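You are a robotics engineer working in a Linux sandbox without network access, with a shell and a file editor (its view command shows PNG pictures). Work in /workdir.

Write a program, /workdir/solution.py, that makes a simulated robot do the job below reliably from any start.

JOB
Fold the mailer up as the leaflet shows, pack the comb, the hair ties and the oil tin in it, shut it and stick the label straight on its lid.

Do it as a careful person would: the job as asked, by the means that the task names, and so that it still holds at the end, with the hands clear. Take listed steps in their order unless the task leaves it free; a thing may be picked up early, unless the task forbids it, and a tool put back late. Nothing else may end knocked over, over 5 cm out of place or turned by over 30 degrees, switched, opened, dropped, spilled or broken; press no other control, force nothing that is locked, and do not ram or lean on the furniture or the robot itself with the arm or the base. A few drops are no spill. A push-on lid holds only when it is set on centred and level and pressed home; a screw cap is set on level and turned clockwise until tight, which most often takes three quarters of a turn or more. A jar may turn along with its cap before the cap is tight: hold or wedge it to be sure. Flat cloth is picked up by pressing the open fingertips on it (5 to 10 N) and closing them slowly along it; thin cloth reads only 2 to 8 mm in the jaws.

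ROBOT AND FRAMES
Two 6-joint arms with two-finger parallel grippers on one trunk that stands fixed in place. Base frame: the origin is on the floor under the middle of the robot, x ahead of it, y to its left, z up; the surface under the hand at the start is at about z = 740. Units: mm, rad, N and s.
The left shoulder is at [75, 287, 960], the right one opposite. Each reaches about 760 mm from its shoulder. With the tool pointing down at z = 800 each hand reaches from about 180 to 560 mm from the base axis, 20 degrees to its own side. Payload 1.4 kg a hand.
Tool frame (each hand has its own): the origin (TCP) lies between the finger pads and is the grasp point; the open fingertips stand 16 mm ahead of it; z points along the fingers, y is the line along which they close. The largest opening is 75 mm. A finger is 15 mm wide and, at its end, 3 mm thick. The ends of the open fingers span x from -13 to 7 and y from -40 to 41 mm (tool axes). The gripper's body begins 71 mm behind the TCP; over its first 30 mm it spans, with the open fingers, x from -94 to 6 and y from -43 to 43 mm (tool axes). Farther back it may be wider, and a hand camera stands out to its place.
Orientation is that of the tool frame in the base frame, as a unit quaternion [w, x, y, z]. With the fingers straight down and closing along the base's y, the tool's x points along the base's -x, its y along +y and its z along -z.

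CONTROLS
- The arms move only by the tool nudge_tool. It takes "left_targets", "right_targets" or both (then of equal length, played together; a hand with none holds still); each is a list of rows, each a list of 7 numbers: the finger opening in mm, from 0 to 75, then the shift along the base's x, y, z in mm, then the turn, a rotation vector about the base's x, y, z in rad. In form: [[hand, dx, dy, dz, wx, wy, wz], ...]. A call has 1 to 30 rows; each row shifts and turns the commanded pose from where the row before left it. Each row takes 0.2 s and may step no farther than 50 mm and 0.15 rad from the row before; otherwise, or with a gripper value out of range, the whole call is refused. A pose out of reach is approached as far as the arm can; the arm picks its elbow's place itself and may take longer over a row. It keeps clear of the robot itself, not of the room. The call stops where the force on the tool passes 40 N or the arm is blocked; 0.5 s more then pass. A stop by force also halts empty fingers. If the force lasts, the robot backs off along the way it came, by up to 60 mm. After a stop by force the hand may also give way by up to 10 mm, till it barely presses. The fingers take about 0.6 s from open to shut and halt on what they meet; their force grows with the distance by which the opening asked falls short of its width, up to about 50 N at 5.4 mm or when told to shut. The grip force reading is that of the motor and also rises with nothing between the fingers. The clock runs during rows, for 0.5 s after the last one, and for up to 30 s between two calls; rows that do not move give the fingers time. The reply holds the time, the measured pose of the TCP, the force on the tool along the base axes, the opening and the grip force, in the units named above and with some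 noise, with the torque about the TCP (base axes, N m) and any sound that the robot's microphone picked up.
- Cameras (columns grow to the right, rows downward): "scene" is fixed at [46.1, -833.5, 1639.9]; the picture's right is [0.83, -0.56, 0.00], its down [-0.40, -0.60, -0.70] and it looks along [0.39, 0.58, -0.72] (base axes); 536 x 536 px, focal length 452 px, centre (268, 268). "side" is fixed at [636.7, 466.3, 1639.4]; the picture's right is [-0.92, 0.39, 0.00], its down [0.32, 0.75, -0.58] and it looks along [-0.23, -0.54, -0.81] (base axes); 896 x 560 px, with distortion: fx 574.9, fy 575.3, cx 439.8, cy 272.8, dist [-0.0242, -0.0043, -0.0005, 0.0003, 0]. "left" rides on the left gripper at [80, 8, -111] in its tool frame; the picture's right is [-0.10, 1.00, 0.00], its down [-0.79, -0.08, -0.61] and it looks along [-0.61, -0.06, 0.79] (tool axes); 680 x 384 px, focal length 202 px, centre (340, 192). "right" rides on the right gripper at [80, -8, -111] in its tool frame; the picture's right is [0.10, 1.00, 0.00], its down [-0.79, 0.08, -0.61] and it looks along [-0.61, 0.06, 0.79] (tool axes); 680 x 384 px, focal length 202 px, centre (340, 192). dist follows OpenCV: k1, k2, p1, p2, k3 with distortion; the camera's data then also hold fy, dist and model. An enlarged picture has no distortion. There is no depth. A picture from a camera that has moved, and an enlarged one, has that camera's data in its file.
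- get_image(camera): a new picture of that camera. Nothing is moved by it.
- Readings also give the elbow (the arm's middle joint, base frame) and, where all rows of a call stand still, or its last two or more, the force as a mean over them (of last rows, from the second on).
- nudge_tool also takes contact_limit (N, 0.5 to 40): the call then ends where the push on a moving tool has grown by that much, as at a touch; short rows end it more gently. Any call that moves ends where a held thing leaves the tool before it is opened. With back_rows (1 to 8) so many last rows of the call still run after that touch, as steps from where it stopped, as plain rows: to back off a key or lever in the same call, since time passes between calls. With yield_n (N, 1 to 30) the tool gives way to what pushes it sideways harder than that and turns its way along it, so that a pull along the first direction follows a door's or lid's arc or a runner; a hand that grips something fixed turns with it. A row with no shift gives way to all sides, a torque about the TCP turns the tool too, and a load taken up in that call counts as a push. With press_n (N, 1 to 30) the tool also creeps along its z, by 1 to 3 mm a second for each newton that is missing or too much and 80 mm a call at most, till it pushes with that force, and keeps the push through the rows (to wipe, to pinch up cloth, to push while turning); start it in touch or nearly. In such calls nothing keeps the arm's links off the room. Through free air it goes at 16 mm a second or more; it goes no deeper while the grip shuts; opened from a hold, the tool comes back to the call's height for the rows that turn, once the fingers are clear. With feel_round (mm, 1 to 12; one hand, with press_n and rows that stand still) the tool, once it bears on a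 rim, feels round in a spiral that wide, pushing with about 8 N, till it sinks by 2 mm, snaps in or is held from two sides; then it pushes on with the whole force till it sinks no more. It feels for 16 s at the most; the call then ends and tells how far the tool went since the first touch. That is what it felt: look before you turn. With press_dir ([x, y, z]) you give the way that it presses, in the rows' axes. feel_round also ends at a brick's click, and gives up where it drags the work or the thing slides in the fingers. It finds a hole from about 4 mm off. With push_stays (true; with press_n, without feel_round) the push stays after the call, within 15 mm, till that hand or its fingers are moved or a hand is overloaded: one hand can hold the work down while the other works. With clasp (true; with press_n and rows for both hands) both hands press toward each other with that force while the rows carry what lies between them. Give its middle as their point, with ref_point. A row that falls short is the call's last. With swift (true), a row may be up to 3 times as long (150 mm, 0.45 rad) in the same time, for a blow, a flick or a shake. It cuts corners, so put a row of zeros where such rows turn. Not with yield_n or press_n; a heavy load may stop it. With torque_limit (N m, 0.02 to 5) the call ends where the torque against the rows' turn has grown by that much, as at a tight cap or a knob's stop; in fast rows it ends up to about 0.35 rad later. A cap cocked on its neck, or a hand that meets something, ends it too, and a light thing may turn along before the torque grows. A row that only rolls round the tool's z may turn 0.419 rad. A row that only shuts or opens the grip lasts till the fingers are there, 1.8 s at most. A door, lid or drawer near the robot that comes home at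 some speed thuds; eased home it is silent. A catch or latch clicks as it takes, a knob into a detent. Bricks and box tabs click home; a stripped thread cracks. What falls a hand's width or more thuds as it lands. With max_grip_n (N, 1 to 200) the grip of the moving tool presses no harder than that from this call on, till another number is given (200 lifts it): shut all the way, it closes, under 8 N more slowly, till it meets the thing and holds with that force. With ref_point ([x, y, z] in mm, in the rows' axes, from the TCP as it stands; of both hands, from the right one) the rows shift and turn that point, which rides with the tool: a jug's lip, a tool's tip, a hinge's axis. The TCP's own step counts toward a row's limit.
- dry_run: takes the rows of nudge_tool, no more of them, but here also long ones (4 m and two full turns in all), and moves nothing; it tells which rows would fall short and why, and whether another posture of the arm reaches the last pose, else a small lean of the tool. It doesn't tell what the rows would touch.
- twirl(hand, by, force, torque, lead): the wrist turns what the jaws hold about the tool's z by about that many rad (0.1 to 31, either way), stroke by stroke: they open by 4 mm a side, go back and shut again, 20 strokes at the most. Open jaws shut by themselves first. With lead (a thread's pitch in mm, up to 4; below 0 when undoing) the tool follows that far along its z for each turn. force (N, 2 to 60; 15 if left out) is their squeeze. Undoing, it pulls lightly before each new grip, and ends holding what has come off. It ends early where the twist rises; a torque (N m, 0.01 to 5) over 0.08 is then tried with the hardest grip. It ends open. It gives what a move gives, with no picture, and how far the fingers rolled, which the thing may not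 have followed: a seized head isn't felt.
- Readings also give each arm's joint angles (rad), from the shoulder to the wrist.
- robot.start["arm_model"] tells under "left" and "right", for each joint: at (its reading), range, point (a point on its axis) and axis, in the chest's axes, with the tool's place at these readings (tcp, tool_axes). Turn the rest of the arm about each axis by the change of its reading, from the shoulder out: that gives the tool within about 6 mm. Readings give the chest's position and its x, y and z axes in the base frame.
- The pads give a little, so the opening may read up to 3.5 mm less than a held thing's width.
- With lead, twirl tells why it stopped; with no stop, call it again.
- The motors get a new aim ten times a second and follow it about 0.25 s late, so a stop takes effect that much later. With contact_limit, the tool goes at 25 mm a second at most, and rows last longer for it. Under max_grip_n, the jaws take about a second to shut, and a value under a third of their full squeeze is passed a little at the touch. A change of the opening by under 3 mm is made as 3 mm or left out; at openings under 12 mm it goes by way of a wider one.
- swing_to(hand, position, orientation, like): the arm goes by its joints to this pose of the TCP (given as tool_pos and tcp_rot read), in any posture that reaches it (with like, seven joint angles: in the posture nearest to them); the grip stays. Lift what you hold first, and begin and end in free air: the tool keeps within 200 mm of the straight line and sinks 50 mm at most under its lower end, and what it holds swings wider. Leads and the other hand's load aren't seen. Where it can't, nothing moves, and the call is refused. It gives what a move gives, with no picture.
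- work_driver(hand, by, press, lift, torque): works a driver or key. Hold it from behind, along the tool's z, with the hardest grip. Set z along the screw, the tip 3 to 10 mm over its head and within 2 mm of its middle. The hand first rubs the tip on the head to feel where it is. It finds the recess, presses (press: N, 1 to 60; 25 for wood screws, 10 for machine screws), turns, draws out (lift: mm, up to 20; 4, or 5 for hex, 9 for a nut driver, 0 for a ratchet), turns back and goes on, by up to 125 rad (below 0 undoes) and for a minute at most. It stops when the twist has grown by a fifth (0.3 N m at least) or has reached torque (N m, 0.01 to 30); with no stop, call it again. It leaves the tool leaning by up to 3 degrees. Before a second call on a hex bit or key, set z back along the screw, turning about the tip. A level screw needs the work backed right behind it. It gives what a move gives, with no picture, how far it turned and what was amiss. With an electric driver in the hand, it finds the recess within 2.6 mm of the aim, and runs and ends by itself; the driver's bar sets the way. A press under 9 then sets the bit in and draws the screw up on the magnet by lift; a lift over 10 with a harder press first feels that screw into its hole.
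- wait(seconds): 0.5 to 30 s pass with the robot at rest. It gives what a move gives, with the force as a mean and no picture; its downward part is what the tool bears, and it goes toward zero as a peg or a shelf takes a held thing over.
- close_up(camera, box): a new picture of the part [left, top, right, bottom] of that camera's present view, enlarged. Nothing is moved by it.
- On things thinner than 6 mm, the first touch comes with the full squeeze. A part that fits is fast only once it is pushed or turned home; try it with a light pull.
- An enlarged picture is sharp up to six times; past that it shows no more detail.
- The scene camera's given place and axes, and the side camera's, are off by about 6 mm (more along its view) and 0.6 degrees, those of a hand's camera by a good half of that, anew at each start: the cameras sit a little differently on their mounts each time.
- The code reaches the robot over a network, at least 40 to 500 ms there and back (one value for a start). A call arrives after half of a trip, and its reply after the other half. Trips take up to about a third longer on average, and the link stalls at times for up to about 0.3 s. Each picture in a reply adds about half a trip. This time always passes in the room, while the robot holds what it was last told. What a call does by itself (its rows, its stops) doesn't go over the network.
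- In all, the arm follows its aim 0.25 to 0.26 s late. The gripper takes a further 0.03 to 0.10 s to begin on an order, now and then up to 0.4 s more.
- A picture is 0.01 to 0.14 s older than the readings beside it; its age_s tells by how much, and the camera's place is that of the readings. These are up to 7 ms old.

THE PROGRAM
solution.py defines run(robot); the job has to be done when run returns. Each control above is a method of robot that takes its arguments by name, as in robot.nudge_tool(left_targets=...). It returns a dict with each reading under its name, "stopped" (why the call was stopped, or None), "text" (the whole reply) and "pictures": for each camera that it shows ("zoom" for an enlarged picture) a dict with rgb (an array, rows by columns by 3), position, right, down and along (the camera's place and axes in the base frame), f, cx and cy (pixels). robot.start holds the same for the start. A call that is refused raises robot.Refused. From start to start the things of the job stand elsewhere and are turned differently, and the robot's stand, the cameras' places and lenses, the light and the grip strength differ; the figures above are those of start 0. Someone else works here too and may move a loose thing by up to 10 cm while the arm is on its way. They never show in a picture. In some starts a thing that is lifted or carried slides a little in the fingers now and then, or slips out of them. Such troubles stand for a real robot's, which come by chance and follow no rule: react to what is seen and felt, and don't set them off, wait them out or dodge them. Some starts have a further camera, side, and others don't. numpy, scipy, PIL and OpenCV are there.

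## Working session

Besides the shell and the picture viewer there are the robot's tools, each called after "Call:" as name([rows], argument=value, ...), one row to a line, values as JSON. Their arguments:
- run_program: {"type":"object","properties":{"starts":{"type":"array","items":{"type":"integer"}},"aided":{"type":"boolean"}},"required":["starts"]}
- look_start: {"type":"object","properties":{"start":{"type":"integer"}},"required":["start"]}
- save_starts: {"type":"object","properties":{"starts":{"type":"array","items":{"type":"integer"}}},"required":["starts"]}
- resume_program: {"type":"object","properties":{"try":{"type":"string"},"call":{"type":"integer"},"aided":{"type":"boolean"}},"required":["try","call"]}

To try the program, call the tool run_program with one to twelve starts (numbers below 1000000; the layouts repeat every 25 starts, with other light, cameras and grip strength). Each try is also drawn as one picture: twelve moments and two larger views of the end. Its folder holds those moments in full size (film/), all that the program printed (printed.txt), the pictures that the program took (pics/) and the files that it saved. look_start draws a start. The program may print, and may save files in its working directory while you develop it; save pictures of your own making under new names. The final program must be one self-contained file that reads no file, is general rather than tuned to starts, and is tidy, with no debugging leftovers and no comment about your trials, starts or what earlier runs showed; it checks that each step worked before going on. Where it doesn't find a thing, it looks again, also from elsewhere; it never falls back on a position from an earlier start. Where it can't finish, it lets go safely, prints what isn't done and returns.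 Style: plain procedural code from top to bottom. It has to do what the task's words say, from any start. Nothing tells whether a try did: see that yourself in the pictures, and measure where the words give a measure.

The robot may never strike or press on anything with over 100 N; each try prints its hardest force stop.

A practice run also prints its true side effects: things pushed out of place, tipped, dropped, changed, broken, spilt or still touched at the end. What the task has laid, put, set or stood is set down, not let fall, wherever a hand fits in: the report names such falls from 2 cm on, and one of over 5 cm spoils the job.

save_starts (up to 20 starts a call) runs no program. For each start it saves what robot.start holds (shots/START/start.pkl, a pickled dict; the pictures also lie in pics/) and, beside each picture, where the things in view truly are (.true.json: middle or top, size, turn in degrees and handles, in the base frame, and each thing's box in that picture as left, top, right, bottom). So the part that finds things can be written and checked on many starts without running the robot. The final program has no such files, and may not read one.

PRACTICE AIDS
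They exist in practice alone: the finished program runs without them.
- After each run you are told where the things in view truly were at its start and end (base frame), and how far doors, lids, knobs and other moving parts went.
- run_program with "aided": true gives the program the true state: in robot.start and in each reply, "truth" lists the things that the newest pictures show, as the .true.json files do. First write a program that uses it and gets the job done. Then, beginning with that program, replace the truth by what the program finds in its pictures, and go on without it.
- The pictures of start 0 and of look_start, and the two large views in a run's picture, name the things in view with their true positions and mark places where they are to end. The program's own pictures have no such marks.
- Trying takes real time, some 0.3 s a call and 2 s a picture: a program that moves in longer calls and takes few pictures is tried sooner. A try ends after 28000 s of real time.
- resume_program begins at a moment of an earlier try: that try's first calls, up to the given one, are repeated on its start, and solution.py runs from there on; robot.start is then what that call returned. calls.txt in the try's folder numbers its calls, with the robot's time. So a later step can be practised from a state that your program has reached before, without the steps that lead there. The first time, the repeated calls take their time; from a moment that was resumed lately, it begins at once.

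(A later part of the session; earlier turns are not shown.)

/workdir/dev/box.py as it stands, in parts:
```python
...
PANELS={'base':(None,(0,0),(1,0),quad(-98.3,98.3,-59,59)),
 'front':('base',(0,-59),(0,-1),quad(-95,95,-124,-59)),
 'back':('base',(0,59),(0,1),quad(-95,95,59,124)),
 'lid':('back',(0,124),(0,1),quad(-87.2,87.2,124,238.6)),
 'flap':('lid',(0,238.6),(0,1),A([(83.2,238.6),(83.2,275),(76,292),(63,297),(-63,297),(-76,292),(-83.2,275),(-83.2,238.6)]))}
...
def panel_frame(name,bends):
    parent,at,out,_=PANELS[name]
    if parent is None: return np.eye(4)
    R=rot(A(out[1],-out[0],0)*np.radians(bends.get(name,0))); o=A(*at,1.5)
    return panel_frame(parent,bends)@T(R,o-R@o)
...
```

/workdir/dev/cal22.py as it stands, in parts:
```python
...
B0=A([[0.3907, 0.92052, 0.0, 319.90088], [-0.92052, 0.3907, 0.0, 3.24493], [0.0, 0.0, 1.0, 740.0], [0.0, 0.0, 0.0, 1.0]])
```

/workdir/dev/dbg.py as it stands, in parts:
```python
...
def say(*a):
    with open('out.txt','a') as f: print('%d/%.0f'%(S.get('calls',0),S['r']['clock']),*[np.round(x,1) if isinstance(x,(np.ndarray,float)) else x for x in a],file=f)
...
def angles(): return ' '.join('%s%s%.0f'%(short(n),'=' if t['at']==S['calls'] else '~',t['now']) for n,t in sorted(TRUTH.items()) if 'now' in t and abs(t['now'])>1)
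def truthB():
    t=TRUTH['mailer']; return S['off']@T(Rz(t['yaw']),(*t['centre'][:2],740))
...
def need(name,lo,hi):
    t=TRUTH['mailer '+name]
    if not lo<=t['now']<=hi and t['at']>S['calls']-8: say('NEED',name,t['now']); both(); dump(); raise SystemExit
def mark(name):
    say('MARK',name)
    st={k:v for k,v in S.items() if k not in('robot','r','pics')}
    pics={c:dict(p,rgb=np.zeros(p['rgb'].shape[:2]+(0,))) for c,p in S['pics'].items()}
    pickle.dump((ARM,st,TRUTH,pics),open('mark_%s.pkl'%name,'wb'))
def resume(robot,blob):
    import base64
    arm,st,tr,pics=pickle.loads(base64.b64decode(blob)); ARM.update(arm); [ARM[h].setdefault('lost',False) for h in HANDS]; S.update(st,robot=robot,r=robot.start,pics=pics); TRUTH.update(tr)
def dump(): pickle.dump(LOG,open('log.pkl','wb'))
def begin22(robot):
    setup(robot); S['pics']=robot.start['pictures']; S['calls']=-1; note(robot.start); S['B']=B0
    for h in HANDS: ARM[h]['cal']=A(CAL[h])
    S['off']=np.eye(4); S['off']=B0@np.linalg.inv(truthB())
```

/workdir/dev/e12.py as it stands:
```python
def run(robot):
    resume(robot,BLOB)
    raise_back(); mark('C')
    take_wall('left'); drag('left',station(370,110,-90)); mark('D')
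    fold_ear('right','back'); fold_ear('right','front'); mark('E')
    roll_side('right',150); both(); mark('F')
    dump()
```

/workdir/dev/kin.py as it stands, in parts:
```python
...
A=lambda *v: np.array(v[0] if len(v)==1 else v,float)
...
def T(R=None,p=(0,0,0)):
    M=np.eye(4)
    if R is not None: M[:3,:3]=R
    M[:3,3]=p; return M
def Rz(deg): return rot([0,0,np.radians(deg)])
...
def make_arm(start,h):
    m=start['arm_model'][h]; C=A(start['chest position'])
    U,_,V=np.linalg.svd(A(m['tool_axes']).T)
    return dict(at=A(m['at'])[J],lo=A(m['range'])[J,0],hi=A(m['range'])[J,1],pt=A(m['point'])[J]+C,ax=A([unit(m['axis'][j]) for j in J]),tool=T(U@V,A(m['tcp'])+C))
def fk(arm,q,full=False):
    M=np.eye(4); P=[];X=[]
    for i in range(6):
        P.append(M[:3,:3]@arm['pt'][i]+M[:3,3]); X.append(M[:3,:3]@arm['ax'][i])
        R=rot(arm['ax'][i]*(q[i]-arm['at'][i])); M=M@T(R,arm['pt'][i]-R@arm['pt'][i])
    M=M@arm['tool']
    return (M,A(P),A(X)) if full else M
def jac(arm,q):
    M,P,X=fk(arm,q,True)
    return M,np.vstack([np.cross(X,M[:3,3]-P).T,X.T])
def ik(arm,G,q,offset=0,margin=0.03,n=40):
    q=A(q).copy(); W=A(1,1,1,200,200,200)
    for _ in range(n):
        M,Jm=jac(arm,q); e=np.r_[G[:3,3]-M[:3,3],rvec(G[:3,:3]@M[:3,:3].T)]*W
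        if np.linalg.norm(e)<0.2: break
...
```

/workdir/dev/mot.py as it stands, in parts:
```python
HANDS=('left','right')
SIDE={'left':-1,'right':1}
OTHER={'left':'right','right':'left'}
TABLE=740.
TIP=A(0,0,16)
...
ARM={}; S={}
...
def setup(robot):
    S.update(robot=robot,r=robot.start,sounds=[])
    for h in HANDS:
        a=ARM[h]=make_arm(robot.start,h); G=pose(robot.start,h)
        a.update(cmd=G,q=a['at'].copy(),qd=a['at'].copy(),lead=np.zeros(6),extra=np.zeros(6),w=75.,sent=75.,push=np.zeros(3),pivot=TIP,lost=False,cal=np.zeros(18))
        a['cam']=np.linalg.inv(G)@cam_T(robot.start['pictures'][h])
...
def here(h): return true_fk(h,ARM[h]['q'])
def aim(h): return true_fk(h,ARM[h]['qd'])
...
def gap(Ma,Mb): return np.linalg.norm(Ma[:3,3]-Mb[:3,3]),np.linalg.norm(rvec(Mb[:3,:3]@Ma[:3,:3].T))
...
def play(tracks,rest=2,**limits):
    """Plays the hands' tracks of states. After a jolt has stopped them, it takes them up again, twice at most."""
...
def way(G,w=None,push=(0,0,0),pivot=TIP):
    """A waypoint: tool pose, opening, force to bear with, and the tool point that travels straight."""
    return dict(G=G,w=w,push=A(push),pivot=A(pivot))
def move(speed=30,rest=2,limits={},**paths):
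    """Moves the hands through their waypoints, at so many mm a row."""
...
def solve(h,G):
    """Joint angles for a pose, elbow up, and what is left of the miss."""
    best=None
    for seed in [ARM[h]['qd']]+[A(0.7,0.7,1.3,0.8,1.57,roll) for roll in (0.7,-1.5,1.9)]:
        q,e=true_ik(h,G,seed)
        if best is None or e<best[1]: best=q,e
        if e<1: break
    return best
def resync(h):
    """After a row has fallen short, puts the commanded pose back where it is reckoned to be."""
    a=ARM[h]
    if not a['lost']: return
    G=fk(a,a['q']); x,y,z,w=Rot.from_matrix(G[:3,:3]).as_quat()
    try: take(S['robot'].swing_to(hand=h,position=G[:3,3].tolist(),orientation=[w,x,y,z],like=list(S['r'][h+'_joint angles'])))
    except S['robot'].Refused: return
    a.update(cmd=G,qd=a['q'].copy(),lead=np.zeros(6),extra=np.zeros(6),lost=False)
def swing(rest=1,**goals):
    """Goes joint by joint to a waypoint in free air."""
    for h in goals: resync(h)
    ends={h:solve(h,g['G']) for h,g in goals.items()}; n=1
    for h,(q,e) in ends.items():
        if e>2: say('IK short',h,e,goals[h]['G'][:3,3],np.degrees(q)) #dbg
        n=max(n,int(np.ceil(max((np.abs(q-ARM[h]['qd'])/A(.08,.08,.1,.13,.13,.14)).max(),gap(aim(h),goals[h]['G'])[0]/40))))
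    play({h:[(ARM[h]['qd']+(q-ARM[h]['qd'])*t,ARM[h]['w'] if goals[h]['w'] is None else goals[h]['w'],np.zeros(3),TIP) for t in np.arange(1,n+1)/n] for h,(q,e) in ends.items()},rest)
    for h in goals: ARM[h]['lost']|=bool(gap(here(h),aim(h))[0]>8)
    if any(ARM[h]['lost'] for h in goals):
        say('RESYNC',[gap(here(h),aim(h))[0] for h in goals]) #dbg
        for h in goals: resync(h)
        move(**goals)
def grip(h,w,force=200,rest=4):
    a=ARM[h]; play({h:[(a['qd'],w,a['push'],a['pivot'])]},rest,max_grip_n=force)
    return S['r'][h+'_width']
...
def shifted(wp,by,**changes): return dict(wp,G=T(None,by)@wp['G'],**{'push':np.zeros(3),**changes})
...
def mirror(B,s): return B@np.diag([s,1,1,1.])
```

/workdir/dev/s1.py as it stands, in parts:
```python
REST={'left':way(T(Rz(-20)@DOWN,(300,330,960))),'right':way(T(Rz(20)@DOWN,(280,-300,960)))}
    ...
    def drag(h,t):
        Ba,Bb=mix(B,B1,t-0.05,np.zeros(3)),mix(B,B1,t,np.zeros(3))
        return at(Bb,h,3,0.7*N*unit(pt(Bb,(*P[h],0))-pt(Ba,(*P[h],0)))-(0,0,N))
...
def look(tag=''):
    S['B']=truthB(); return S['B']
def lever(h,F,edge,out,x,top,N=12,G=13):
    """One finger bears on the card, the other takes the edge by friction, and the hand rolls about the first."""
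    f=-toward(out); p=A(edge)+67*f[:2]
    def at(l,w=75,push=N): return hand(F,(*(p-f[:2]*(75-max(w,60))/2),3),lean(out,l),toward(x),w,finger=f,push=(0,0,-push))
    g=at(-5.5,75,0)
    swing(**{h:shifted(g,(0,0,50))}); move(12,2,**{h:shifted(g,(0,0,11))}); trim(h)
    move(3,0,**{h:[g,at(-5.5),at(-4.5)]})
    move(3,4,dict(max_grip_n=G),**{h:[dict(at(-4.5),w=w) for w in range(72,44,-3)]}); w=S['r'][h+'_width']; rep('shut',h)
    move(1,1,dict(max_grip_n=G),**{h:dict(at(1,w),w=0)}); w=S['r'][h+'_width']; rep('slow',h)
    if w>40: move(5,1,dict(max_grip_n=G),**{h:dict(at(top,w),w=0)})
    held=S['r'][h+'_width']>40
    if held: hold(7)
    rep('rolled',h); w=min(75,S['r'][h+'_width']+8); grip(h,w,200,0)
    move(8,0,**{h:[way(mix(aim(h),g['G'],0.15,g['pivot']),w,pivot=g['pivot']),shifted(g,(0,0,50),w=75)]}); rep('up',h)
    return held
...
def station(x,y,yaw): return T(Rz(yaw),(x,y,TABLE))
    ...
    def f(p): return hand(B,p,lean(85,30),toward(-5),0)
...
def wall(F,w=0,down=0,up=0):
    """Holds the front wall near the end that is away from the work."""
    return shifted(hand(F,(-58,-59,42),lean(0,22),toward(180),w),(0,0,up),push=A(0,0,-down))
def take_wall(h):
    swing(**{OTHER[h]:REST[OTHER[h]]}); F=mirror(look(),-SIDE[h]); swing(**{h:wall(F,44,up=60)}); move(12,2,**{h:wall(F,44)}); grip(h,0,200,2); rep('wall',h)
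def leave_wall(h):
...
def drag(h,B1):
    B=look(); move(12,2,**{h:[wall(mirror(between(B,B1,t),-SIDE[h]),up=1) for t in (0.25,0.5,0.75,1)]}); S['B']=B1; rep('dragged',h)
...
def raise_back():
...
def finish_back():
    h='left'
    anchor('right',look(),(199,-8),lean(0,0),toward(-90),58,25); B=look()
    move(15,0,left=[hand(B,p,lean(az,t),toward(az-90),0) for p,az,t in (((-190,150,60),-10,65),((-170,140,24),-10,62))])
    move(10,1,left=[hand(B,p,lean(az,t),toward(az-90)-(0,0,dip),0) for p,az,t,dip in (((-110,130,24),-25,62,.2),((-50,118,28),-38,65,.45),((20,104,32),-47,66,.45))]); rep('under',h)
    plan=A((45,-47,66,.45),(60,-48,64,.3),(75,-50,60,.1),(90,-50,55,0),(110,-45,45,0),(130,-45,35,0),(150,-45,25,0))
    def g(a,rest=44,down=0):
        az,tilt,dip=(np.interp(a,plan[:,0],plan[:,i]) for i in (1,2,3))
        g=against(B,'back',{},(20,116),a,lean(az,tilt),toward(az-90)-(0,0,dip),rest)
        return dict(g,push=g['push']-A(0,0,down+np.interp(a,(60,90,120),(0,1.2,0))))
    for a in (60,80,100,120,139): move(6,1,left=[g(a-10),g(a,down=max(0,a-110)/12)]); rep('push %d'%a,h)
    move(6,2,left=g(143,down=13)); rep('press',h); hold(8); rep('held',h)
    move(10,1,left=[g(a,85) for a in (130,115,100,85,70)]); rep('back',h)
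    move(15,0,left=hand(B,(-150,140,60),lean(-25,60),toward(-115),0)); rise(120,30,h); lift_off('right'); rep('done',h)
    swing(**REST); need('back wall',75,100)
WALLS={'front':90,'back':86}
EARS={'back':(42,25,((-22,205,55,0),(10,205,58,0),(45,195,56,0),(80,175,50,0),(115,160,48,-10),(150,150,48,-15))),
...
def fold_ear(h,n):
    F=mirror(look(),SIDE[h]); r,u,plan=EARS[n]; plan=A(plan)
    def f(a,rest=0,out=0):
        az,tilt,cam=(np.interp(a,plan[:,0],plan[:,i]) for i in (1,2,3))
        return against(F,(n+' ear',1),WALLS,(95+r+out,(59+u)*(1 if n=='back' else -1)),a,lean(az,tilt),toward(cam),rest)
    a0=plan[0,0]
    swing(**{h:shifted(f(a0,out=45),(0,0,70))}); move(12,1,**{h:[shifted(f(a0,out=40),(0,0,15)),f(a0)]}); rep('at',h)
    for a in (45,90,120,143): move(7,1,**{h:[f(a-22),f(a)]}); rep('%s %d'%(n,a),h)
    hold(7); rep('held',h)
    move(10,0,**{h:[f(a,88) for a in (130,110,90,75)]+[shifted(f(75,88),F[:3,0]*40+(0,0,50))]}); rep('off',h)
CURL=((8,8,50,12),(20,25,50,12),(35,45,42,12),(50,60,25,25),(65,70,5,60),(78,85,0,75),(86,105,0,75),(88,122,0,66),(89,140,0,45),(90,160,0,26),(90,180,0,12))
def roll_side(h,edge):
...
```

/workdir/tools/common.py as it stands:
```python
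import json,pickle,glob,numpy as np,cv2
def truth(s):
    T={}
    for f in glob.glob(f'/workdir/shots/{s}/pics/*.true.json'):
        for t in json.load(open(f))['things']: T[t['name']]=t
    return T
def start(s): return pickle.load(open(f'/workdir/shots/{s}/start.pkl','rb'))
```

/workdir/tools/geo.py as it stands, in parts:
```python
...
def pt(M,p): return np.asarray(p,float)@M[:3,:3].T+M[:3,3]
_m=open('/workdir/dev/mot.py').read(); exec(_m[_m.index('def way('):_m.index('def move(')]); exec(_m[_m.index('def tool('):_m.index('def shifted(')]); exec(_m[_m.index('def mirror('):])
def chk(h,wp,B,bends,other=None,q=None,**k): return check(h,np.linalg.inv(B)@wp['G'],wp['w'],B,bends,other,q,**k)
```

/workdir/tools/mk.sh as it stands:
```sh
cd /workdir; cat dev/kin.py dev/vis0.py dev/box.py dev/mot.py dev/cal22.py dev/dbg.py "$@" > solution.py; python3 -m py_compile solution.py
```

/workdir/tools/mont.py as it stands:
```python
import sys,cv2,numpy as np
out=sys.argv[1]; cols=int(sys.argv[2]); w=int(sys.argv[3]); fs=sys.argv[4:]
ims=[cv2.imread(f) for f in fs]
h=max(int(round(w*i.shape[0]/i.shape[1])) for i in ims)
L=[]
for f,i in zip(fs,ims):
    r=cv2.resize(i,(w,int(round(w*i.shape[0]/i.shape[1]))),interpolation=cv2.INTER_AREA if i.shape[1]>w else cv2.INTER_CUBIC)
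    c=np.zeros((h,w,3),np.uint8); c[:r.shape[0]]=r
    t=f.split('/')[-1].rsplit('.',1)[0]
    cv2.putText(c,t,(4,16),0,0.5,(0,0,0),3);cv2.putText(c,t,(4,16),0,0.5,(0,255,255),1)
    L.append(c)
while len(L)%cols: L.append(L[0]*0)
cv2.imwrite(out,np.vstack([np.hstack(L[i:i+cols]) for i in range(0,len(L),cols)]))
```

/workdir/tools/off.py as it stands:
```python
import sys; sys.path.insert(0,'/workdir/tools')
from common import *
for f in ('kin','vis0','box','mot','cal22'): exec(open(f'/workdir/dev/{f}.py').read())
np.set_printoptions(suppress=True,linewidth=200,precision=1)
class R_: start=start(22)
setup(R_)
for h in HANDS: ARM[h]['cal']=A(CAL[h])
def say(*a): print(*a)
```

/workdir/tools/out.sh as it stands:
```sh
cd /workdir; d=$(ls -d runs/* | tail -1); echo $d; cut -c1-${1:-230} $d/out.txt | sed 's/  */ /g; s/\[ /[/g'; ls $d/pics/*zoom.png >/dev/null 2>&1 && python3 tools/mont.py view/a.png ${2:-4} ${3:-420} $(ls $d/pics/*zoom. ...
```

Call:
resume_program(try="038_start22", call=66, aided=true)

```text
start 22: the program ran to its end; ended at 323 s after 51 calls; force stops 0; side effects: kit box left dust is still touched; picture: runs/044_start22/film.png
truly, at the start (base frame, mm): mailer middle [313.0, -4.0, 741.0], turned -68.0 degrees; comb middle [619.0, 320.0, 748.0], turned 14.0 degrees; mailer inside top [317.0, -2.0, 743.0], turned -68.0 degrees; hair ties middle [435.0, 397.0, 748.0], turned 43.0 degrees; oil tin middle [360.0, 240.0, 749.0], turned -49.0 degrees; label middle [412.0, -304.0, 815.0], turned -96.0 degrees; mailer front wall middle [228.0, -37.0, 741.0], turned to 0.0 degrees (shut 90.0, open 0.0); mailer left inner wall middle [239.0, 184.0, 741.0], turned to 0.0 degrees (shut 90.0, open 0.0); mailer left back ear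 middle [352.0, 142.0, 741.0], turned to 0.0 degrees (shut 90.0, open 0.0); mailer left wall top middle [252.0, 152.0, 741.0], turned to 0.0 degrees (shut 90.0, open 0.0); mailer right front ear middle [274.0, -149.0, 741.0], turned to -0.0 degrees (shut 90.0, open 0.0); mailer left outer wall middle [265.0, 118.0, 741.0], turned to -0.0 degrees (shut 90.0, open 0.0); mailer left front ear middle [185.0, 76.0, 741.0], turned to -0.0 degrees (shut 90.0, open 0.0); mailer right outer wall middle [362.0, -125.0, 741.0], turned to -0.0 degrees (shut 90.0, open 0.0); mailer left lid wing middle [442.0, 167.0, 741.0], turned to 0.0 degrees (shut 90.0, open 0.0); mailer back wall middle [399.0, 30.0, 741.0], turned to -0.0 degrees (shut 90.0, open 0.0)
truly, at the end (base frame, mm): mailer middle [364.0, -29.0, 750.0], turned -54.0 degrees; comb middle [494.0, 479.0, 748.0], turned 19.0 degrees; mailer inside top [368.0, -26.0, 751.0], turned -54.0 degrees; hair ties middle [332.0, 512.0, 748.0], turned 29.0 degrees; oil tin middle [222.0, 462.0, 749.0], turned -8.0 degrees; label middle [412.0, -304.0, 815.0], turned -96.0 degrees; mailer left lid wing middle [329.0, 90.0, 857.0], turned to -32.9 degrees (shut 90.0, open 0.0); mailer left back ear middle [331.0, 99.0, 769.0], turned to -7.0 degrees (shut 90.0, open 0.0); mailer left wall top middle [267.0, 106.0, 742.0], turned to 0.3 degrees (shut 90.0, open 0.0); mailer left outer wall middle [288.0, 77.0, 741.0], turned to 5.0 degrees (shut 90.0, open 0.0); mailer left inner wall middle [246.0, 135.0, 742.0], turned to -0.0 degrees (shut 90.0, open 0.0); mailer right back ear middle [472.0, -97.0, 789.0], turned to -5.0 degrees (shut 90.0, open 0.0); mailer right lid wing middle [445.0, -94.0, 875.0], turned to 1.0 degrees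 (shut 90.0, open 0.0); mailer left front ear middle [239.0, 32.0, 770.0], turned to -9.8 degrees (shut 90.0, open 0.0); mailer lid middle [381.0, -4.0, 865.0], turned to -24.0 degrees (shut 90.0, open 0.0); mailer back wall middle [399.0, -1.0, 779.0], turned to 116.4 degrees (shut 90.0, open 0.0)
truly, parts that move: mailer front wall turns from 90 (shut) to 0 (open) degrees: 0 at the start, 0 to 91.3 on the way, 85.2 at the end; mailer left inner wall turns from 90 (shut) to 0 (open) degrees: 0 at the start, -0.1 to 0 on the way, -0 at the end; mailer left back ear turns from 90 (shut) to 0 (open) degrees: 0 at the start, -16.9 to 0.2 on the way, -7 at the end; mailer left wall top turns from 90 (shut) to 0 (open) degrees: 0 at the start, 0 to 0.3 on the way, 0.3 at the end; mailer right front ear turns from 90 (shut) to 0 (open) degrees: -0 at the start, -10.1 to -0 on the way, -10 at the end; mailer left outer wall turns from 90 (shut) to 0 (open) degrees: -0 at the start, -0 to 5 on the way, 5 at the end; mailer left front ear turns from 90 (shut) to 0 (open) degrees: -0 at the start, -10.1 to -0 on the way, -9.8 at the end; mailer right outer wall turns from 90 (shut) to 0 (open) degrees: -0 at the start, -0 to 4.2 on the way, 0 at the end
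```

```bash
cd /workdir; tools/out.sh 200 4 420
```

```text
runs/044_start22
70/200 wall r tip [57.7 -59.6 40.6] err [-0.3 -0.6 -1.4] F [0.2 0.7 3.8] w 2.5 57.1 r [-0.3 0. 0.2] B [2. 2. -1.] fw=90 lfe=-10 rfe=-10
71/202 dragged r tip [58.7 -56.9 43.2] err [0.7 2.1 0.2] F [0.6 4.1 -0.6] w 2.5 57.0 r [0.2 0.1 -0.2] B [4. 5. -1.] fw=89 lfe=-10 rfe=-10
72/203 tipped r tip [69.9 -58.3 53.5] err [5.1 0.7 -0.9] F [-0. -2.7 0. ] w 2.5 57.0 r [-0.4 -1.4 -0.1] B [9. 4. -1.] fw=89 lfe=-10 rbe=1 rfe=-10 row=3 rwt=1
74/211 round l tip [-116.9 193.3 42.9] err [1.9 0.3 1.1] F [-0.8 1.3 0.8] w 40.3 0.1 r [0.1 -0.2 -0.3] B [8. 3. -1.] fw=89 lfe~-10 rbe=1 rfe=-10 row=3 rwt=1
75/214 pinch l tip [-116.7 192.5 41.7] err [2.1 -0.5 -0.1] F [-1. 0. 2.7] w 2.3 18.9 r [-0.4 -0.1 0. ] B [7. 3. -1.] fw=88 lfe~-10 llw=17 lid=1 rbe=5 rfe=-10 riw=1 row=4 rwt=1
76/216 down l tip [-117.2 187.2 30.9] err [0.4 -2.8 -1.4] F [-1.3 1.3 1.6] w 2.3 18.5 r [-1.2 0.2 -0.3] B [6. 0. -1.] fw=91 lfe~-10 llw=22 lid=3 rbe=1 rfe=-10 riw=1 rwt=1
82/226 anchor r tip [-53.9 11.6 -4.4] err [4.1 -8.4 -7.4] F [2.3 -3.4 25.8] w 0.0 40.4 r [-1.5 -1.4 -0.2] B [-0. 1. -0.] bw=5 fw=87 lfe=-10 llw=22 lid=2 rbe~1 rfe~-10 riw~1 rwt~1
83/228 pull 30 l tip [-125.4 169.4 68. ] err [-6.6 -1.1 -8.3] F [-6. 2.3 -4.6] w 2.5 19.3 r [-3.1 1.3 1.5] B [-0. 0. -0.] bw=19 fw=87 lfe=-10 llw=20 lid=7 rbe~1 rfe~-10 riw~1 rwt~1
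84/230 pull 45 l tip [-125.1 151.8 90.6] err [-5.6 2.1 -9.7] F [-4.2 1.8 -5. ] w 2.5 17.1 r [-3.6 2. 3.2] B [1. -1. -1.] bw=34 fw=87 lfe=-10 llw=17 lid=7 rbe~1 rfe~-10 riw~1 rwt~1
85/232 pull 60 l tip [-125.9 126.2 112.1] err [-6.1 2.7 -6.9] F [-4.7 3.7 -2.8] w 2.7 17.3 r [-2.8 2.2 3. ] B [1. 0. -1.] bw=50 fw=87 lfe=-10 llw=13 lid=6 rbe~1 rfe~-10 riw~1 rwt~1
86/234 pull 75 l tip [-127.3 96. 125.2] err [-7.3 2.4 -5.7] F [-6.6 5.3 -0.2] w 2.9 18.6 r [-2.5 1.9 2.6] B [1. 0. -1.] bw=67 fw=87 lfe=-10 llw=8 lid=5 rbe~1 rfe~-10 riw~1 rwt~1
87/236 pull 90 l tip [-128.7 62.6 130.1] err [-8.7 2.5 -5.4] F [-9.8 4.7 4.2] w 3.1 17.4 r [-2.2 2. 2.5] B [1. 0. -1.] bw=83 fw=87 lfe=-10 llw=6 lid=5 rbe~1 rfe~-10 riw~1 rwt~1
88/242 raised l tip [-128.9 62. 129.7] err [-8.9 1.8 -5.8] F [-8. 4.3 5.1] w 3.1 16.0 r [-2.1 2. 2.4] B [1. 0. -1.] bw=84 fw=87 lfe=-10 llw=5 lid=5 rbe~1 rfe~-10 riw~1 rwt~1
91/249 let go l tip [-178.5 139.2 109. ] err [0.9 1.5 -1.4] F [0.5 -0.7 -1.7] w 29.5 0.0 r [0. 0.5 0.3] B [1. 0. -1.] bw=41 fw=87 lfe=-10 llw=9 rbe~1 rfe~-10 riw~1 rwt~1
93/252 MARK B2
96/261 anchor r tip [198.8 -8.4 0.1] err [-0.2 -0.3 -2.9] F [1.4 -1.5 29.2] w 57.4 0.0 r [-0.2 -0.1 -0. ] B [0. 0. 0.] bw~41 fw~87 lfe~-10 llw=9 rbe=1 rfe=-10 rlw~1
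98/270 under l tip [20.8 105.3 29.5] err [0.8 1.3 -2.5] F [-2.8 -3.9 1.5] w 0.0 40.4 r [0.7 0.3 -0.1] B [0. 0. 0.] bw=48 fw~87 lfe~-10 llw=9 lid=1 rbe=1 rfe=-10 rlw=1
99/271 push 60 l tip [21.5 88.2 49.9] err [1.5 -2.8 1. ] F [0.4 3.6 -0.6] w 0.0 41.2 r [-0.5 -0.3 -0.3] B [0. 0. 0.] bw=57 fw~87 lfe~-10 llw=9 lid=1 rbe=1 rfe=-10 rlw=1 rwt=1
100/273 push 80 l tip [20.7 74.6 52.4] err [0.7 1.8 -4.5] F [2.8 6.7 -2.6] w 0.0 40.8 r [0.5 0.1 -0.2] B [0. 0. 0.] bw=74 fw~87 lfe~-10 llw=9 rbe=1 rfe=-10 rlw=1
101/275 push 100 l tip [20.6 51.1 56.5] err [0.6 -1.9 -1.9] F [0.7 5.7 -0.3] w 0.0 41.1 r [-0.4 0.1 -0.5] B [0. 0. 0.] bw=101 fw=87 lfe~-10 llw~9 rbe=1 rfe=-10 rlw=1
102/277 push 120 l tip [19.3 29.9 48.5] err [-0.7 -4. -4.4] F [2. 4.6 -0.5] w 0.0 41.0 r [-0.4 0.7 -0.5] B [0. 0. 0.] bw=124 fw=87 lfe~-10 llw~9 rbe=1 rfe=-10 rlw=1
103/279 push 139 l tip [18.4 20.2 40.1] err [-1.6 1.6 -1.8] F [1.5 5.1 3.7] w 0.0 40.8 r [0.4 0.7 0.1] B [0. 0. 0.] bw=137 fw=87 lbe=-2 lfe~-10 llw~9 rbe=-2 rfe=-10 rlw=1
104/281 press l tip [17.6 18.3 35. ] err [-2.4 2.4 -4. ] F [0.4 2.5 12.1] w 0.0 40.9 r [1.2 1.1 -0.3] B [0. 0. 0.] bw=141 fw=87 lbe=-8 lfe~-10 llw~9 rbe=-8 rfe=-10 rlw=1
105/289 held l tip [17.7 16.8 33.3] err [-2.3 0.9 -5.7] F [3.1 1.5 9.3] w 0.0 40.8 r [1.9 1.4 -0.6] B [0. 0. 0.] bw=144 fw=87 lbe=-17 lfe~-10 llw~9 rbe=-17 rfe=-10 rlw=1
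106/293 back l tip [19.9 83.3 49.6] err [-0.1 1.1 -4.1] F [-2.2 -3. 1.8] w 0.0 40.2 r [0.2 1.3 0.1] B [0. 0. 0.] bw=84 fw~87 lbe=-5 lfe~-10 llw=9 rbe=-5 rfe=-10 rlw=1
110/301 done l tip [-147.5 140.1 183.1] err [2.5 0.1 3.1] F [-0.3 -1.4 -1.2] w 0.0 41.1 r [0.2 0.2 -0.1] B [-1. -1. 0.] bw~84 fw~87 lbe=-5 lfe~-10 llw=9 rbe=-5 rfe=-10 rlw=1
111/304 MARK C
115/313 wall l tip [-37.9 -51.8 54. ] err [20.1 7.2 12. ] F [0.4 0.4 6.8] w 0.0 56.7 r [2.3 -3.8 0.2] B [114. -24. 18.] bw=135 fw=85 lbe=-5 lfe=-10 llw=-9 lid=-40 rbe~-5 rfe~-10 rlw~1
116/318 dragged l tip [-28.3 -35. 63.4] err [29.7 24. 20.4] F [4. 1.6 5.9] w 0.0 55.7 r [4.5 -6.6 -0.3] B [131. 2. 37.] bw=116 fw=85 lbe=-6 lfe=-10 llw=-33 low=5 lid=-24 rbe~-5 rfe~-10 rlw~1
116/318 MARK D
116/318 IK short right 193.2 [566.1 -107.8 843.1] [13.6 68.3 31.4 76.3 54.1 -109.1]
117/322 IK short right 170.3 [561.9 -105.2 788.2] [13.6 74.5 31.4 76.2 55.3 -109.4]
```

```bash
cd /workdir; python3 - <<'E'
s=open('dev/kin.py').read()
old=s[s.index("def fk("):s.index("def jac(")]
new='''def fk(arm,q,full=False):
    """The tool's pose at these joint angles (or at a stack of them); with full, also the joints' places and axes."""
    M=np.eye(4); P=[];X=[]
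    for i,(p,x) in enumerate(zip(arm['pt'],arm['ax'])):
        P.append(M[...,:3,:3]@p+M[...,:3,3]); X.append(M[...,:3,:3]@x)
        W=arm['twist'][i]; t=(q[...,i]-arm['at'][i])[...,None,None]
        M=M@(np.eye(4)+np.sin(t)*W+(1-np.cos(t))*(W@W))
    M=M@arm['tool']
    return (M,A(np.broadcast_arrays(*P)),A(np.broadcast_arrays(*X))) if full else M
def twists(arm):
    W=np.zeros((6,4,4))
    for i,(p,x) in enumerate(zip(arm['pt'],arm['ax'])): W[i,:3,:3]=np.cross(np.eye(3),x); W[i,:3,3]=np.cross(p,x)
    return W
'''
s=s.replace(old,new)
s=s.replace("    return dict(at=A(m['at'])[J]","    arm=dict(at=A(m['at'])[J]").replace("tool=T(U@V,A(m['tcp'])+C))\n","tool=T(U@V,A(m['tcp'])+C))\n    return dict(arm,twist=twists(arm))\n")
open('dev/kin.py','w').write(s)
s=open('dev/dbg.py').read()
s=s.replace("[ARM[h].setdefault('lost',False) for h in HANDS];","[(ARM[h].setdefault('lost',False),ARM[h].setdefault('twist',twists(ARM[h]))) for h in HANDS];")
open('dev/dbg.py','w').write(s)
s=open('dev/mot.py').read()
old=s[s.index("def swing("):s.index("def grip(")]
new='''def spheres(h,Q,w):
    """Balls (middle, radius) that cover hand and arm, for each row of joint angles."""
    M,P,X=fk(ARM[h],Q+np.radians(ARM[h]['cal'][:6]),True)
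    parts=[(x,s*y,z,r) for s in (1,-1) for x,y,z,r in ((0,w/2,13,5),(-6,w/2+2,-2,11),(-16,w/2+4,-24,21),(-20,20,-66,28),(-68,20,-66,28))]
    parts=A(parts+[(-44,0,z,32) for z in (-105,-135,-165)]+[(20,0,-115,8),(50,0,-115,8),(82,-8*SIDE[h],-116,22)])
    C=np.einsum('nij,kj->kni',M[:,:3,:3],parts[:,:3])+M[:,:3,3]
    motor=X[4]*np.sign(((P[4]-C[12])*X[4]).sum(-1,keepdims=True))
    links=[C[12]+motor*45,C[12]+motor*62]+[P[2]+(P[3]-P[2])*k for k in np.linspace(0,1,7)]
    return np.concatenate([C,A(links)]).transpose(1,0,2),np.r_[parts[:,3],[34]*len(links)]
def room(h,Q,w):
    """How far the arm stays from the mailer, the table, the robot and the feeder, for each row of joint angles."""
    C,r=spheres(h,Q,w); o=OTHER[h]; D,s=spheres(o,ARM[o]['q'][None],ARM[o]['w'])
    d=np.minimum(C[...,2]-TABLE-15,np.hypot(np.maximum(C[...,0]-157,0),np.maximum(C[...,2]-845,0))-18)
    d=np.minimum(d,(np.linalg.norm(C[:,:,None]-D[0],axis=-1)-s).min(-1)-10)
    blocks=[(S['B']@panel_frame(n,S['bends']),(*p[3].min(0),0),(*p[3].max(0),3)) for n,p in PANELS.items()]
    for M,lo,hi in blocks+S['blocks']:
        L=(C-M[:3,3])@M[:3,:3]; d=np.minimum(d,np.linalg.norm(L-np.clip(L,lo,hi),axis=-1))
    return (d-r).min(1)
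def joint_line(points):
    steps=[int(np.ceil((np.abs(b-a)/A(.08,.08,.1,.13,.13,.14)).max()))+1 for a,b in zip(points,points[1:])]
    return np.vstack([np.linspace(a,b,n+1)[1:] for a,b,n in zip(points,points[1:],steps)])
def route(h,q1,w):
    """Joint angles that lead to q1 round all that stands in the way."""
    a=ARM[h]; q0=a['qd']; ends=room(h,A([q0,q1]),w); luck=np.random.default_rng(0)
    def cost(via):
        Q=joint_line([q0,*via,q1]); gone=np.cumsum(np.abs(np.diff(np.vstack([q0,Q]),axis=0))@A(1,1,1,.6,.6,.3))
        wanted=np.minimum(np.minimum(ends[0]+45*gone,ends[1]+45*(gone[-1]-gone))-3,30)
        return np.maximum(wanted-room(h,Q,w),0).max(),gone[-1]
    via=np.linspace(q0,q1,4)[1:3]; best=cost(via)
    for i in range(700 if best[0] else 0):
        trial=np.clip(via+luck.normal(size=(2,6))*luck.choice([.04,.12,.3])*(luck.random((2,6))<.5),a['lo']+.12,a['hi']-.12); c=cost(trial)
        if c[0]+3*c[1]<best[0]+3*best[1]: via,best=trial,c
        if i>150 and best[0]<1: break
    if i_dbg(best): say('route',h,A(best),ends) #dbg
    return joint_line([q0,*via,q1])
def i_dbg(b): return b[0]>3 #dbg
def swing(rest=1,**goals):
    """Takes each hand in turn to a waypoint in free air."""
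    for h,goal in goals.items():
        resync(h); q,e=solve(h,goal['G']); a=ARM[h]; w=a['w'] if goal['w'] is None else goal['w']
        if e>2: say('IK short',h,e,goal['G'][:3,3],np.degrees(q)) #dbg
        if e>12: dump(); raise SystemExit #dbg
        if np.abs(q-a['q']).max()<0.03 and abs(w-a['w'])<3: continue
        play({h:[(q,w,np.zeros(3),TIP) for q in route(h,q,max(w,a['w']))]},rest)
        a['lost']|=bool(gap(here(h),aim(h))[0]>8)
        if a['lost']:
            say('RESYNC',gap(here(h),aim(h))[0]) #dbg
            resync(h); move(**{h:goal})
'''
s=s.replace(old,new).replace("S.update(robot=robot,r=robot.start,sounds=[])","S.update(robot=robot,r=robot.start,sounds=[],bends={},blocks=[])")
open('dev/mot.py','w').write(s)
E
cat > tools/t11.py <<'E'
from off import *
exec(open('/workdir/dev/s1.py').read())
import time
S['B']=station(345,55,-52); S['bends']={'front':87,'back':84}
for h in HANDS: q,e=solve(h,REST[h]['G']); ARM[h].update(q=q,qd=q)
q,e=solve('left',wall(S['B'],44,up=60)['G']); print(e,room('left',A([ARM['left']['q'],q]),44))
print(room('left',joint_line([ARM['left']['q'],q]),44))
t=time.time(); Q=route('left',q,44); print(time.time()-t,room('left',Q,44)); print(fk(ARM['left'],Q)[:,:3,3])
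E
cd tools; python3 t11.py
```

```text
0.11944650840636037 [85.1 35.3]
[ 64.5  44.2  23.8   2.6 -19.  -15.4 -23.4 -16.7   3.2  24.1  44.1  36.3  35.3]
0.2984042167663574 [ 79.2  78.1  64.6  59.9  66.5  77.   67.7  56.7  51.6  59.5  71.6  86.  110.6 142.  120.7 104.6  92.8  88.9  87.9  80.1  56.4  35.3]
[[ 331.8  312.7  965.5]
 [ 360.3  297.3  973.9]
 [ 387.2  278.5  985.5]
 [ 412.   256.7 1000.3]
 [ 433.8  232.1 1018. ]
 [ 452.4  205.2 1038.5]
 [ 451.5  171.4 1043.8]
 [ 447.6  137.4 1049.6]
 [ 440.7  103.5 1056. ]
 [ 430.7   69.9 1062.8]
 [ 417.8   37.  1070.2]
 [ 401.8    5.  1078.1]
 [ 382.8  -25.7 1086.4]
 [ 361.1  -54.8 1095.2]
 [ 353.3  -47.2 1060.8]
 [ 343.7  -37.4 1027.4]
 [ 332.6  -25.6  995.3]
 [ 319.8  -11.9  964.6]
 [ 305.5    3.7  935.6]
 [ 289.8   21.1  908.4]
 [ 272.9   40.2  883.3]
 [ 254.7   60.7  860.3]]
```

```bash
cd /workdir; python3 - <<'E'
s=open('dev/mot.py').read()
s=s.replace("if i>150 and best[0]<1: break","if i>300 and best[0]<1: break")
open('dev/mot.py','w').write(s)
s=open('dev/dbg.py').read()
s=s.replace("S.update(st,robot=robot,r=robot.start,pics=pics); TRUTH.update(tr)","S.update(st,robot=robot,r=robot.start,pics=pics); TRUTH.update(tr); world22()")
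s=s.replace("S['off']=np.eye(4); S['off']=B0@np.linalg.inv(truthB())","S['off']=np.eye(4); S['off']=B0@np.linalg.inv(truthB()); world22()")
s+='''def world22():
    F=T(Rz(-96),(412,-304,740)); S['blocks']=[(F,(-60,-45,0),(60,105,78)),(F,(-200,140,0),(200,300,330))]; S.setdefault('bends',{})
def key(n):
    w=n.split()[1:]; s={'left':-1,'right':1}.get(w[0]); n=' '.join(w[1:] if s else w)
    n={'front wall':'front','back wall':'back','tuck flap':'flap','outer wall':'outer','inner wall':'inner','wall top':'top','lid wing':'wing'}.get(n,n)
    return (n,s) if s else n
def true_bends(): return {key(n):t['now'] for n,t in TRUTH.items() if 'now' in t}
'''
open('dev/dbg.py','w').write(s)
s=open('dev/s1.py').read()
s=s.replace("S['B']=truthB(); return S['B']","S['B']=truthB(); S['bends']=true_bends(); return S['B']")
s=s.replace("swing(**{OTHER[h]:REST[OTHER[h]]}); F=mirror(look(),-SIDE[h]);","F=mirror(look(),-SIDE[h]); swing(**{OTHER[h]:REST[OTHER[h]]});")
s=s.replace("    swing(**REST); need('back wall',75,100)","    look(); swing(**REST); need('back wall',75,100)")
open('dev/s1.py','w').write(s)
s=open('dev/e12.py').read()
s=s.replace("    raise_back(); mark('C')\n","")
open('dev/e12.py','w').write(s)
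E
python3 tools/blob.py 44 C; tools/mk.sh dev/blob.py dev/s1.py dev/e12.py
```

```text
/workdir/runs/044_start22 ['111/304 MARK C\n']
```

Call:
resume_program(try="044_start22", call=111, aided=true)

```text
start 22: the program ran to its end; ended at 317 s after 4 calls; force stops 0; side effects: kit box front is still touched; picture: runs/045_start22/film.png
truly, at the start (base frame, mm): mailer middle [313.0, -4.0, 741.0], turned -68.0 degrees; comb middle [619.0, 320.0, 748.0], turned 14.0 degrees; mailer inside top [317.0, -2.0, 743.0], turned -68.0 degrees; hair ties middle [435.0, 397.0, 748.0], turned 43.0 degrees; oil tin middle [360.0, 240.0, 749.0], turned -49.0 degrees; label middle [412.0, -304.0, 815.0], turned -96.0 degrees; mailer front wall middle [228.0, -37.0, 741.0], turned to 0.0 degrees (shut 90.0, open 0.0); mailer left inner wall middle [239.0, 184.0, 741.0], turned to 0.0 degrees (shut 90.0, open 0.0); mailer left back ear middle [352.0, 142.0, 741.0], turned to 0.0 degrees (shut 90.0, open 0.0); mailer left wall top middle [252.0, 152.0, 741.0], turned to 0.0 degrees (shut 90.0, open 0.0); mailer right front ear middle [274.0, -149.0, 741.0], turned to -0.0 degrees (shut 90.0, open 0.0); mailer left outer wall middle [265.0, 118.0, 741.0], turned to -0.0 degrees (shut 90.0, open 0.0); mailer left front ear middle [185.0, 76.0, 741.0], turned to -0.0 degrees (shut 90.0, open 0.0); mailer right outer wall middle [362.0, -125.0, 741.0], turned to -0.0 degrees (shut 90.0, open 0.0); mailer left lid wing middle [442.0, 167.0, 741.0], turned to 0.0 degrees (shut 90.0, open 0.0); mailer back wall middle [399.0, 30.0, 741.0], turned to -0.0 degrees (shut 90.0, open 0.0)
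truly, at the end (base frame, mm): mailer middle [372.0, 101.0, 743.0], turned -91.0 degrees; comb middle [494.0, 479.0, 748.0], turned 19.0 degrees; mailer inside top [376.0, 101.0, 744.0], turned -91.0 degrees; hair ties middle [332.0, 512.0, 748.0], turned 29.0 degrees; oil tin middle [222.0, 462.0, 749.0], turned -8.0 degrees; label middle [412.0, -304.0, 815.0], turned -96.0 degrees; mailer left front ear middle [310.0, 223.0, 776.0], turned to -10.0 degrees (shut 90.0, open 0.0); mailer front wall middle [313.0, 102.0, 777.0], turned to 87.9 degrees (shut 90.0, open 0.0); mailer left outer wall middle [374.0, 232.0, 743.0], turned to 0.1 degrees (shut 90.0, open 0.0); mailer left wall top middle [375.0, 268.0, 744.0], turned to 0.0 degrees (shut 90.0, open 0.0); mailer back wall middle [438.0, 100.0, 774.0], turned to 78.8 degrees (shut 90.0, open 0.0); mailer left back ear middle [442.0, 221.0, 772.0], turned to -5.0 degrees (shut 90.0, open 0.0); mailer left inner wall middle [376.0, 303.0, 744.0], turned to -0.0 degrees (shut 90.0, open 0.0); mailer left lid wing middle [455.0, 210.0, 863.0], turned to 9.2 degrees (shut 90.0, open 0.0); mailer lid middle [457.0, 99.0, 861.0], turned to 0.5 degrees (shut 90.0, open 0.0); mailer right front ear middle [306.0, -19.0, 775.0], turned to -10.0 degrees (shut 90.0, open 0.0)
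truly, parts that move: mailer front wall turns from 90 (shut) to 0 (open) degrees: 0 at the start, 0 to 91.3 on the way, 87.9 at the end; mailer left inner wall turns from 90 (shut) to 0 (open) degrees: 0 at the start, 0 to 0 on the way, -0 at the end; mailer left back ear turns from 90 (shut) to 0 (open) degrees: 0 at the start, -16.9 to 0.2 on the way, -5 at the end; mailer left wall top turns from 90 (shut) to 0 (open) degrees: 0 at the start, 0 to 0.1 on the way, 0 at the end; mailer right front ear turns from 90 (shut) to 0 (open) degrees: -0 at the start, -10.1 to -0 on the way, -10 at the end; mailer left outer wall turns from 90 (shut) to 0 (open) degrees: -0 at the start, -0 to 0.4 on the way, 0.1 at the end; mailer left front ear turns from 90 (shut) to 0 (open) degrees: -0 at the start, -10.1 to -0 on the way, -10 at the end; mailer right outer wall turns from 90 (shut) to 0 (open) degrees: -0 at the start, -0 to 4.2 on the way, 0 at the end
```

```bash
cd /workdir; tools/out.sh 230 4 420
```

```text
runs/045_start22
114/313 wall l tip [-56.1 -58.1 41.2] err [1.9 0.9 -0.8] F [0.1 0.3 5.1] w 2.5 56.9 r [0.2 0.1 0.3] B [1. 4. 0.] bw=82 fw=89 lbe=-5 lfe=-10 llw=9 rbe~-5 rfe=-10 rlw~1
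115/317 dragged l tip [-55.3 -54.5 44.1] err [2.7 4.5 1.1] F [-0.8 -2.1 0.5] w 2.5 56.9 r [0.4 -0. 0.5] B [1. 7. -0.] bw=79 fw=88 lbe=-5 lfe=-10 llw=9 rbe~-5 rfe=-10 rlw~1
115/317 MARK D
115/317 IK short right 77.0 [479.6 -76.8 843.1] [13.3 80. 14.8 86.3 36.1 -66.9]
```

```bash
cd /workdir; cat > tools/mock.py <<'E'
from off import *
import sys
exec(open('/workdir/dev/s1.py').read())
np.set_printoptions(suppress=True,linewidth=200,precision=0)
W=dict(j=(99,),plat=999,arm=999,link=999,e=0)
def play(tracks,rest=2,**k):
    for h,t in tracks.items():
        a=ARM[h]; Q=A([x[0] for x in t]); m=np.degrees(np.minimum(Q-a['lo'],a['hi']-Q)).min(0)
        W['j']=min(W['j'],(round(m.min()),h[0],int(m.argmin())+1))
        a.update(q=Q[-1],qd=Q[-1],w=t[-1][1],push=t[-1][2],pivot=t[-1][3]); S['r'][h+'_width']=max(t[-1][1],50 if k.get('max_grip_n',200)<20 else 2.5)
        C,r=spheres(h,Q,a['w']); o=OTHER[h]; D,s=spheres(o,ARM[o]['q'][None],ARM[o]['w'])
        W['plat']=min(W['plat'],(np.hypot(np.maximum(C[...,0]-157,0),np.maximum(C[...,2]-845,0))-r).min())
        W['arm']=min(W['arm'],((np.linalg.norm(C[:,:,None]-D[0],axis=-1)-s).min(-1)-r).min())
        d=C[...,2]-740
        for M,lo,hi in [(S['B']@panel_frame(n,S['bends']),(*p[3].min(0),0),(*p[3].max(0),3)) for n,p in PANELS.items()]+S['blocks']:
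            L=(C-M[:3,3])@M[:3,:3]; d=np.minimum(d,np.linalg.norm(L-np.clip(L,lo,hi),axis=-1))
        W['link']=min(W['link'],(d-r)[:,10:].min())
    return True
def rep(tag,h,*a):
    print('%-12s'%tag,h[0],np.degrees(ARM[h]['q']),'j%s plat %d arm %d link %d'%(W['j'],W['plat'],W['arm'],W['link'])); W.update(j=(99,),plat=999,arm=999,link=999)
def look(*a): return S['B']
def hold(*a): pass
def mark(*a): pass
def need(*a): pass
def both(*a): pass
def trim(*a): pass
def dump(): pass
def init(st,bends):
    S['B']=station(*st); S['bends']=dict(bends); F=T(Rz(-96),(412,-304,740)); S['blocks']=[(F,(-60,-45,0),(60,105,78)),(F,(-200,140,0),(200,300,330))]
    for h in HANDS: q,e=solve(h,REST[h]['G']); ARM[h].update(q=q,qd=q)
E
cat > tools/t12.py <<'E'
from mock import *
init((345,55,-52),{'front':87,'back':80})
take_wall('left'); drag('left',station(*eval(sys.argv[1])))
fold_ear('right','back'); fold_ear('right','front'); roll_side('right',150)
E
python3 - <<'E'
s=open('/workdir/dev/s1.py').read()
s=s.replace("swing(**{h:shifted(f(a0,out=45),(0,0,70))}); move(12,1,**{h:[shifted(f(a0,out=40),(0,0,15)),f(a0)]}); rep('at',h)","swing(**{h:f(a0-14,out=6)}); move(12,1,**{h:f(a0)}); rep('at',h)")
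s=s.replace("+[shifted(f(75,88),F[:3,0]*40+(0,0,50))]}); rep('off',h)","+[shifted(f(75,88),F[:3,0]*25+(0,0,15))]}); S['bends'][n+' ear',SIDE[h]]=88; rep('off',h)")
s=s.replace("WALLS={'front':90,'back':86}","WALLS={'front':90,'back':82}")
open('/workdir/dev/s1.py','w').write(s)
E
cd tools; python3 t12.py 370,110,-90;  python3 t12.py 345,110,-90
```

```text
Traceback (most recent call last):
  File "/workdir/tools/t12.py", line 3, in <module>
    take_wall('left'); drag('left',station(*eval(sys.argv[1])))
    ~~~~~~~~~^^^^^^^^
  File "<string>", line 97, in take_wall
  File "<string>", line 165, in swing
  File "<string>", line 64, in play
AttributeError: type object 'R_' has no attribute 'nudge_tool'
Traceback (most recent call last):
  File "/workdir/tools/t12.py", line 3, in <module>
    take_wall('left'); drag('left',station(*eval(sys.argv[1])))
    ~~~~~~~~~^^^^^^^^
  File "<string>", line 97, in take_wall
  File "<string>", line 165, in swing
  File "<string>", line 64, in play
AttributeError: type object 'R_' has no attribute 'nudge_tool'
```

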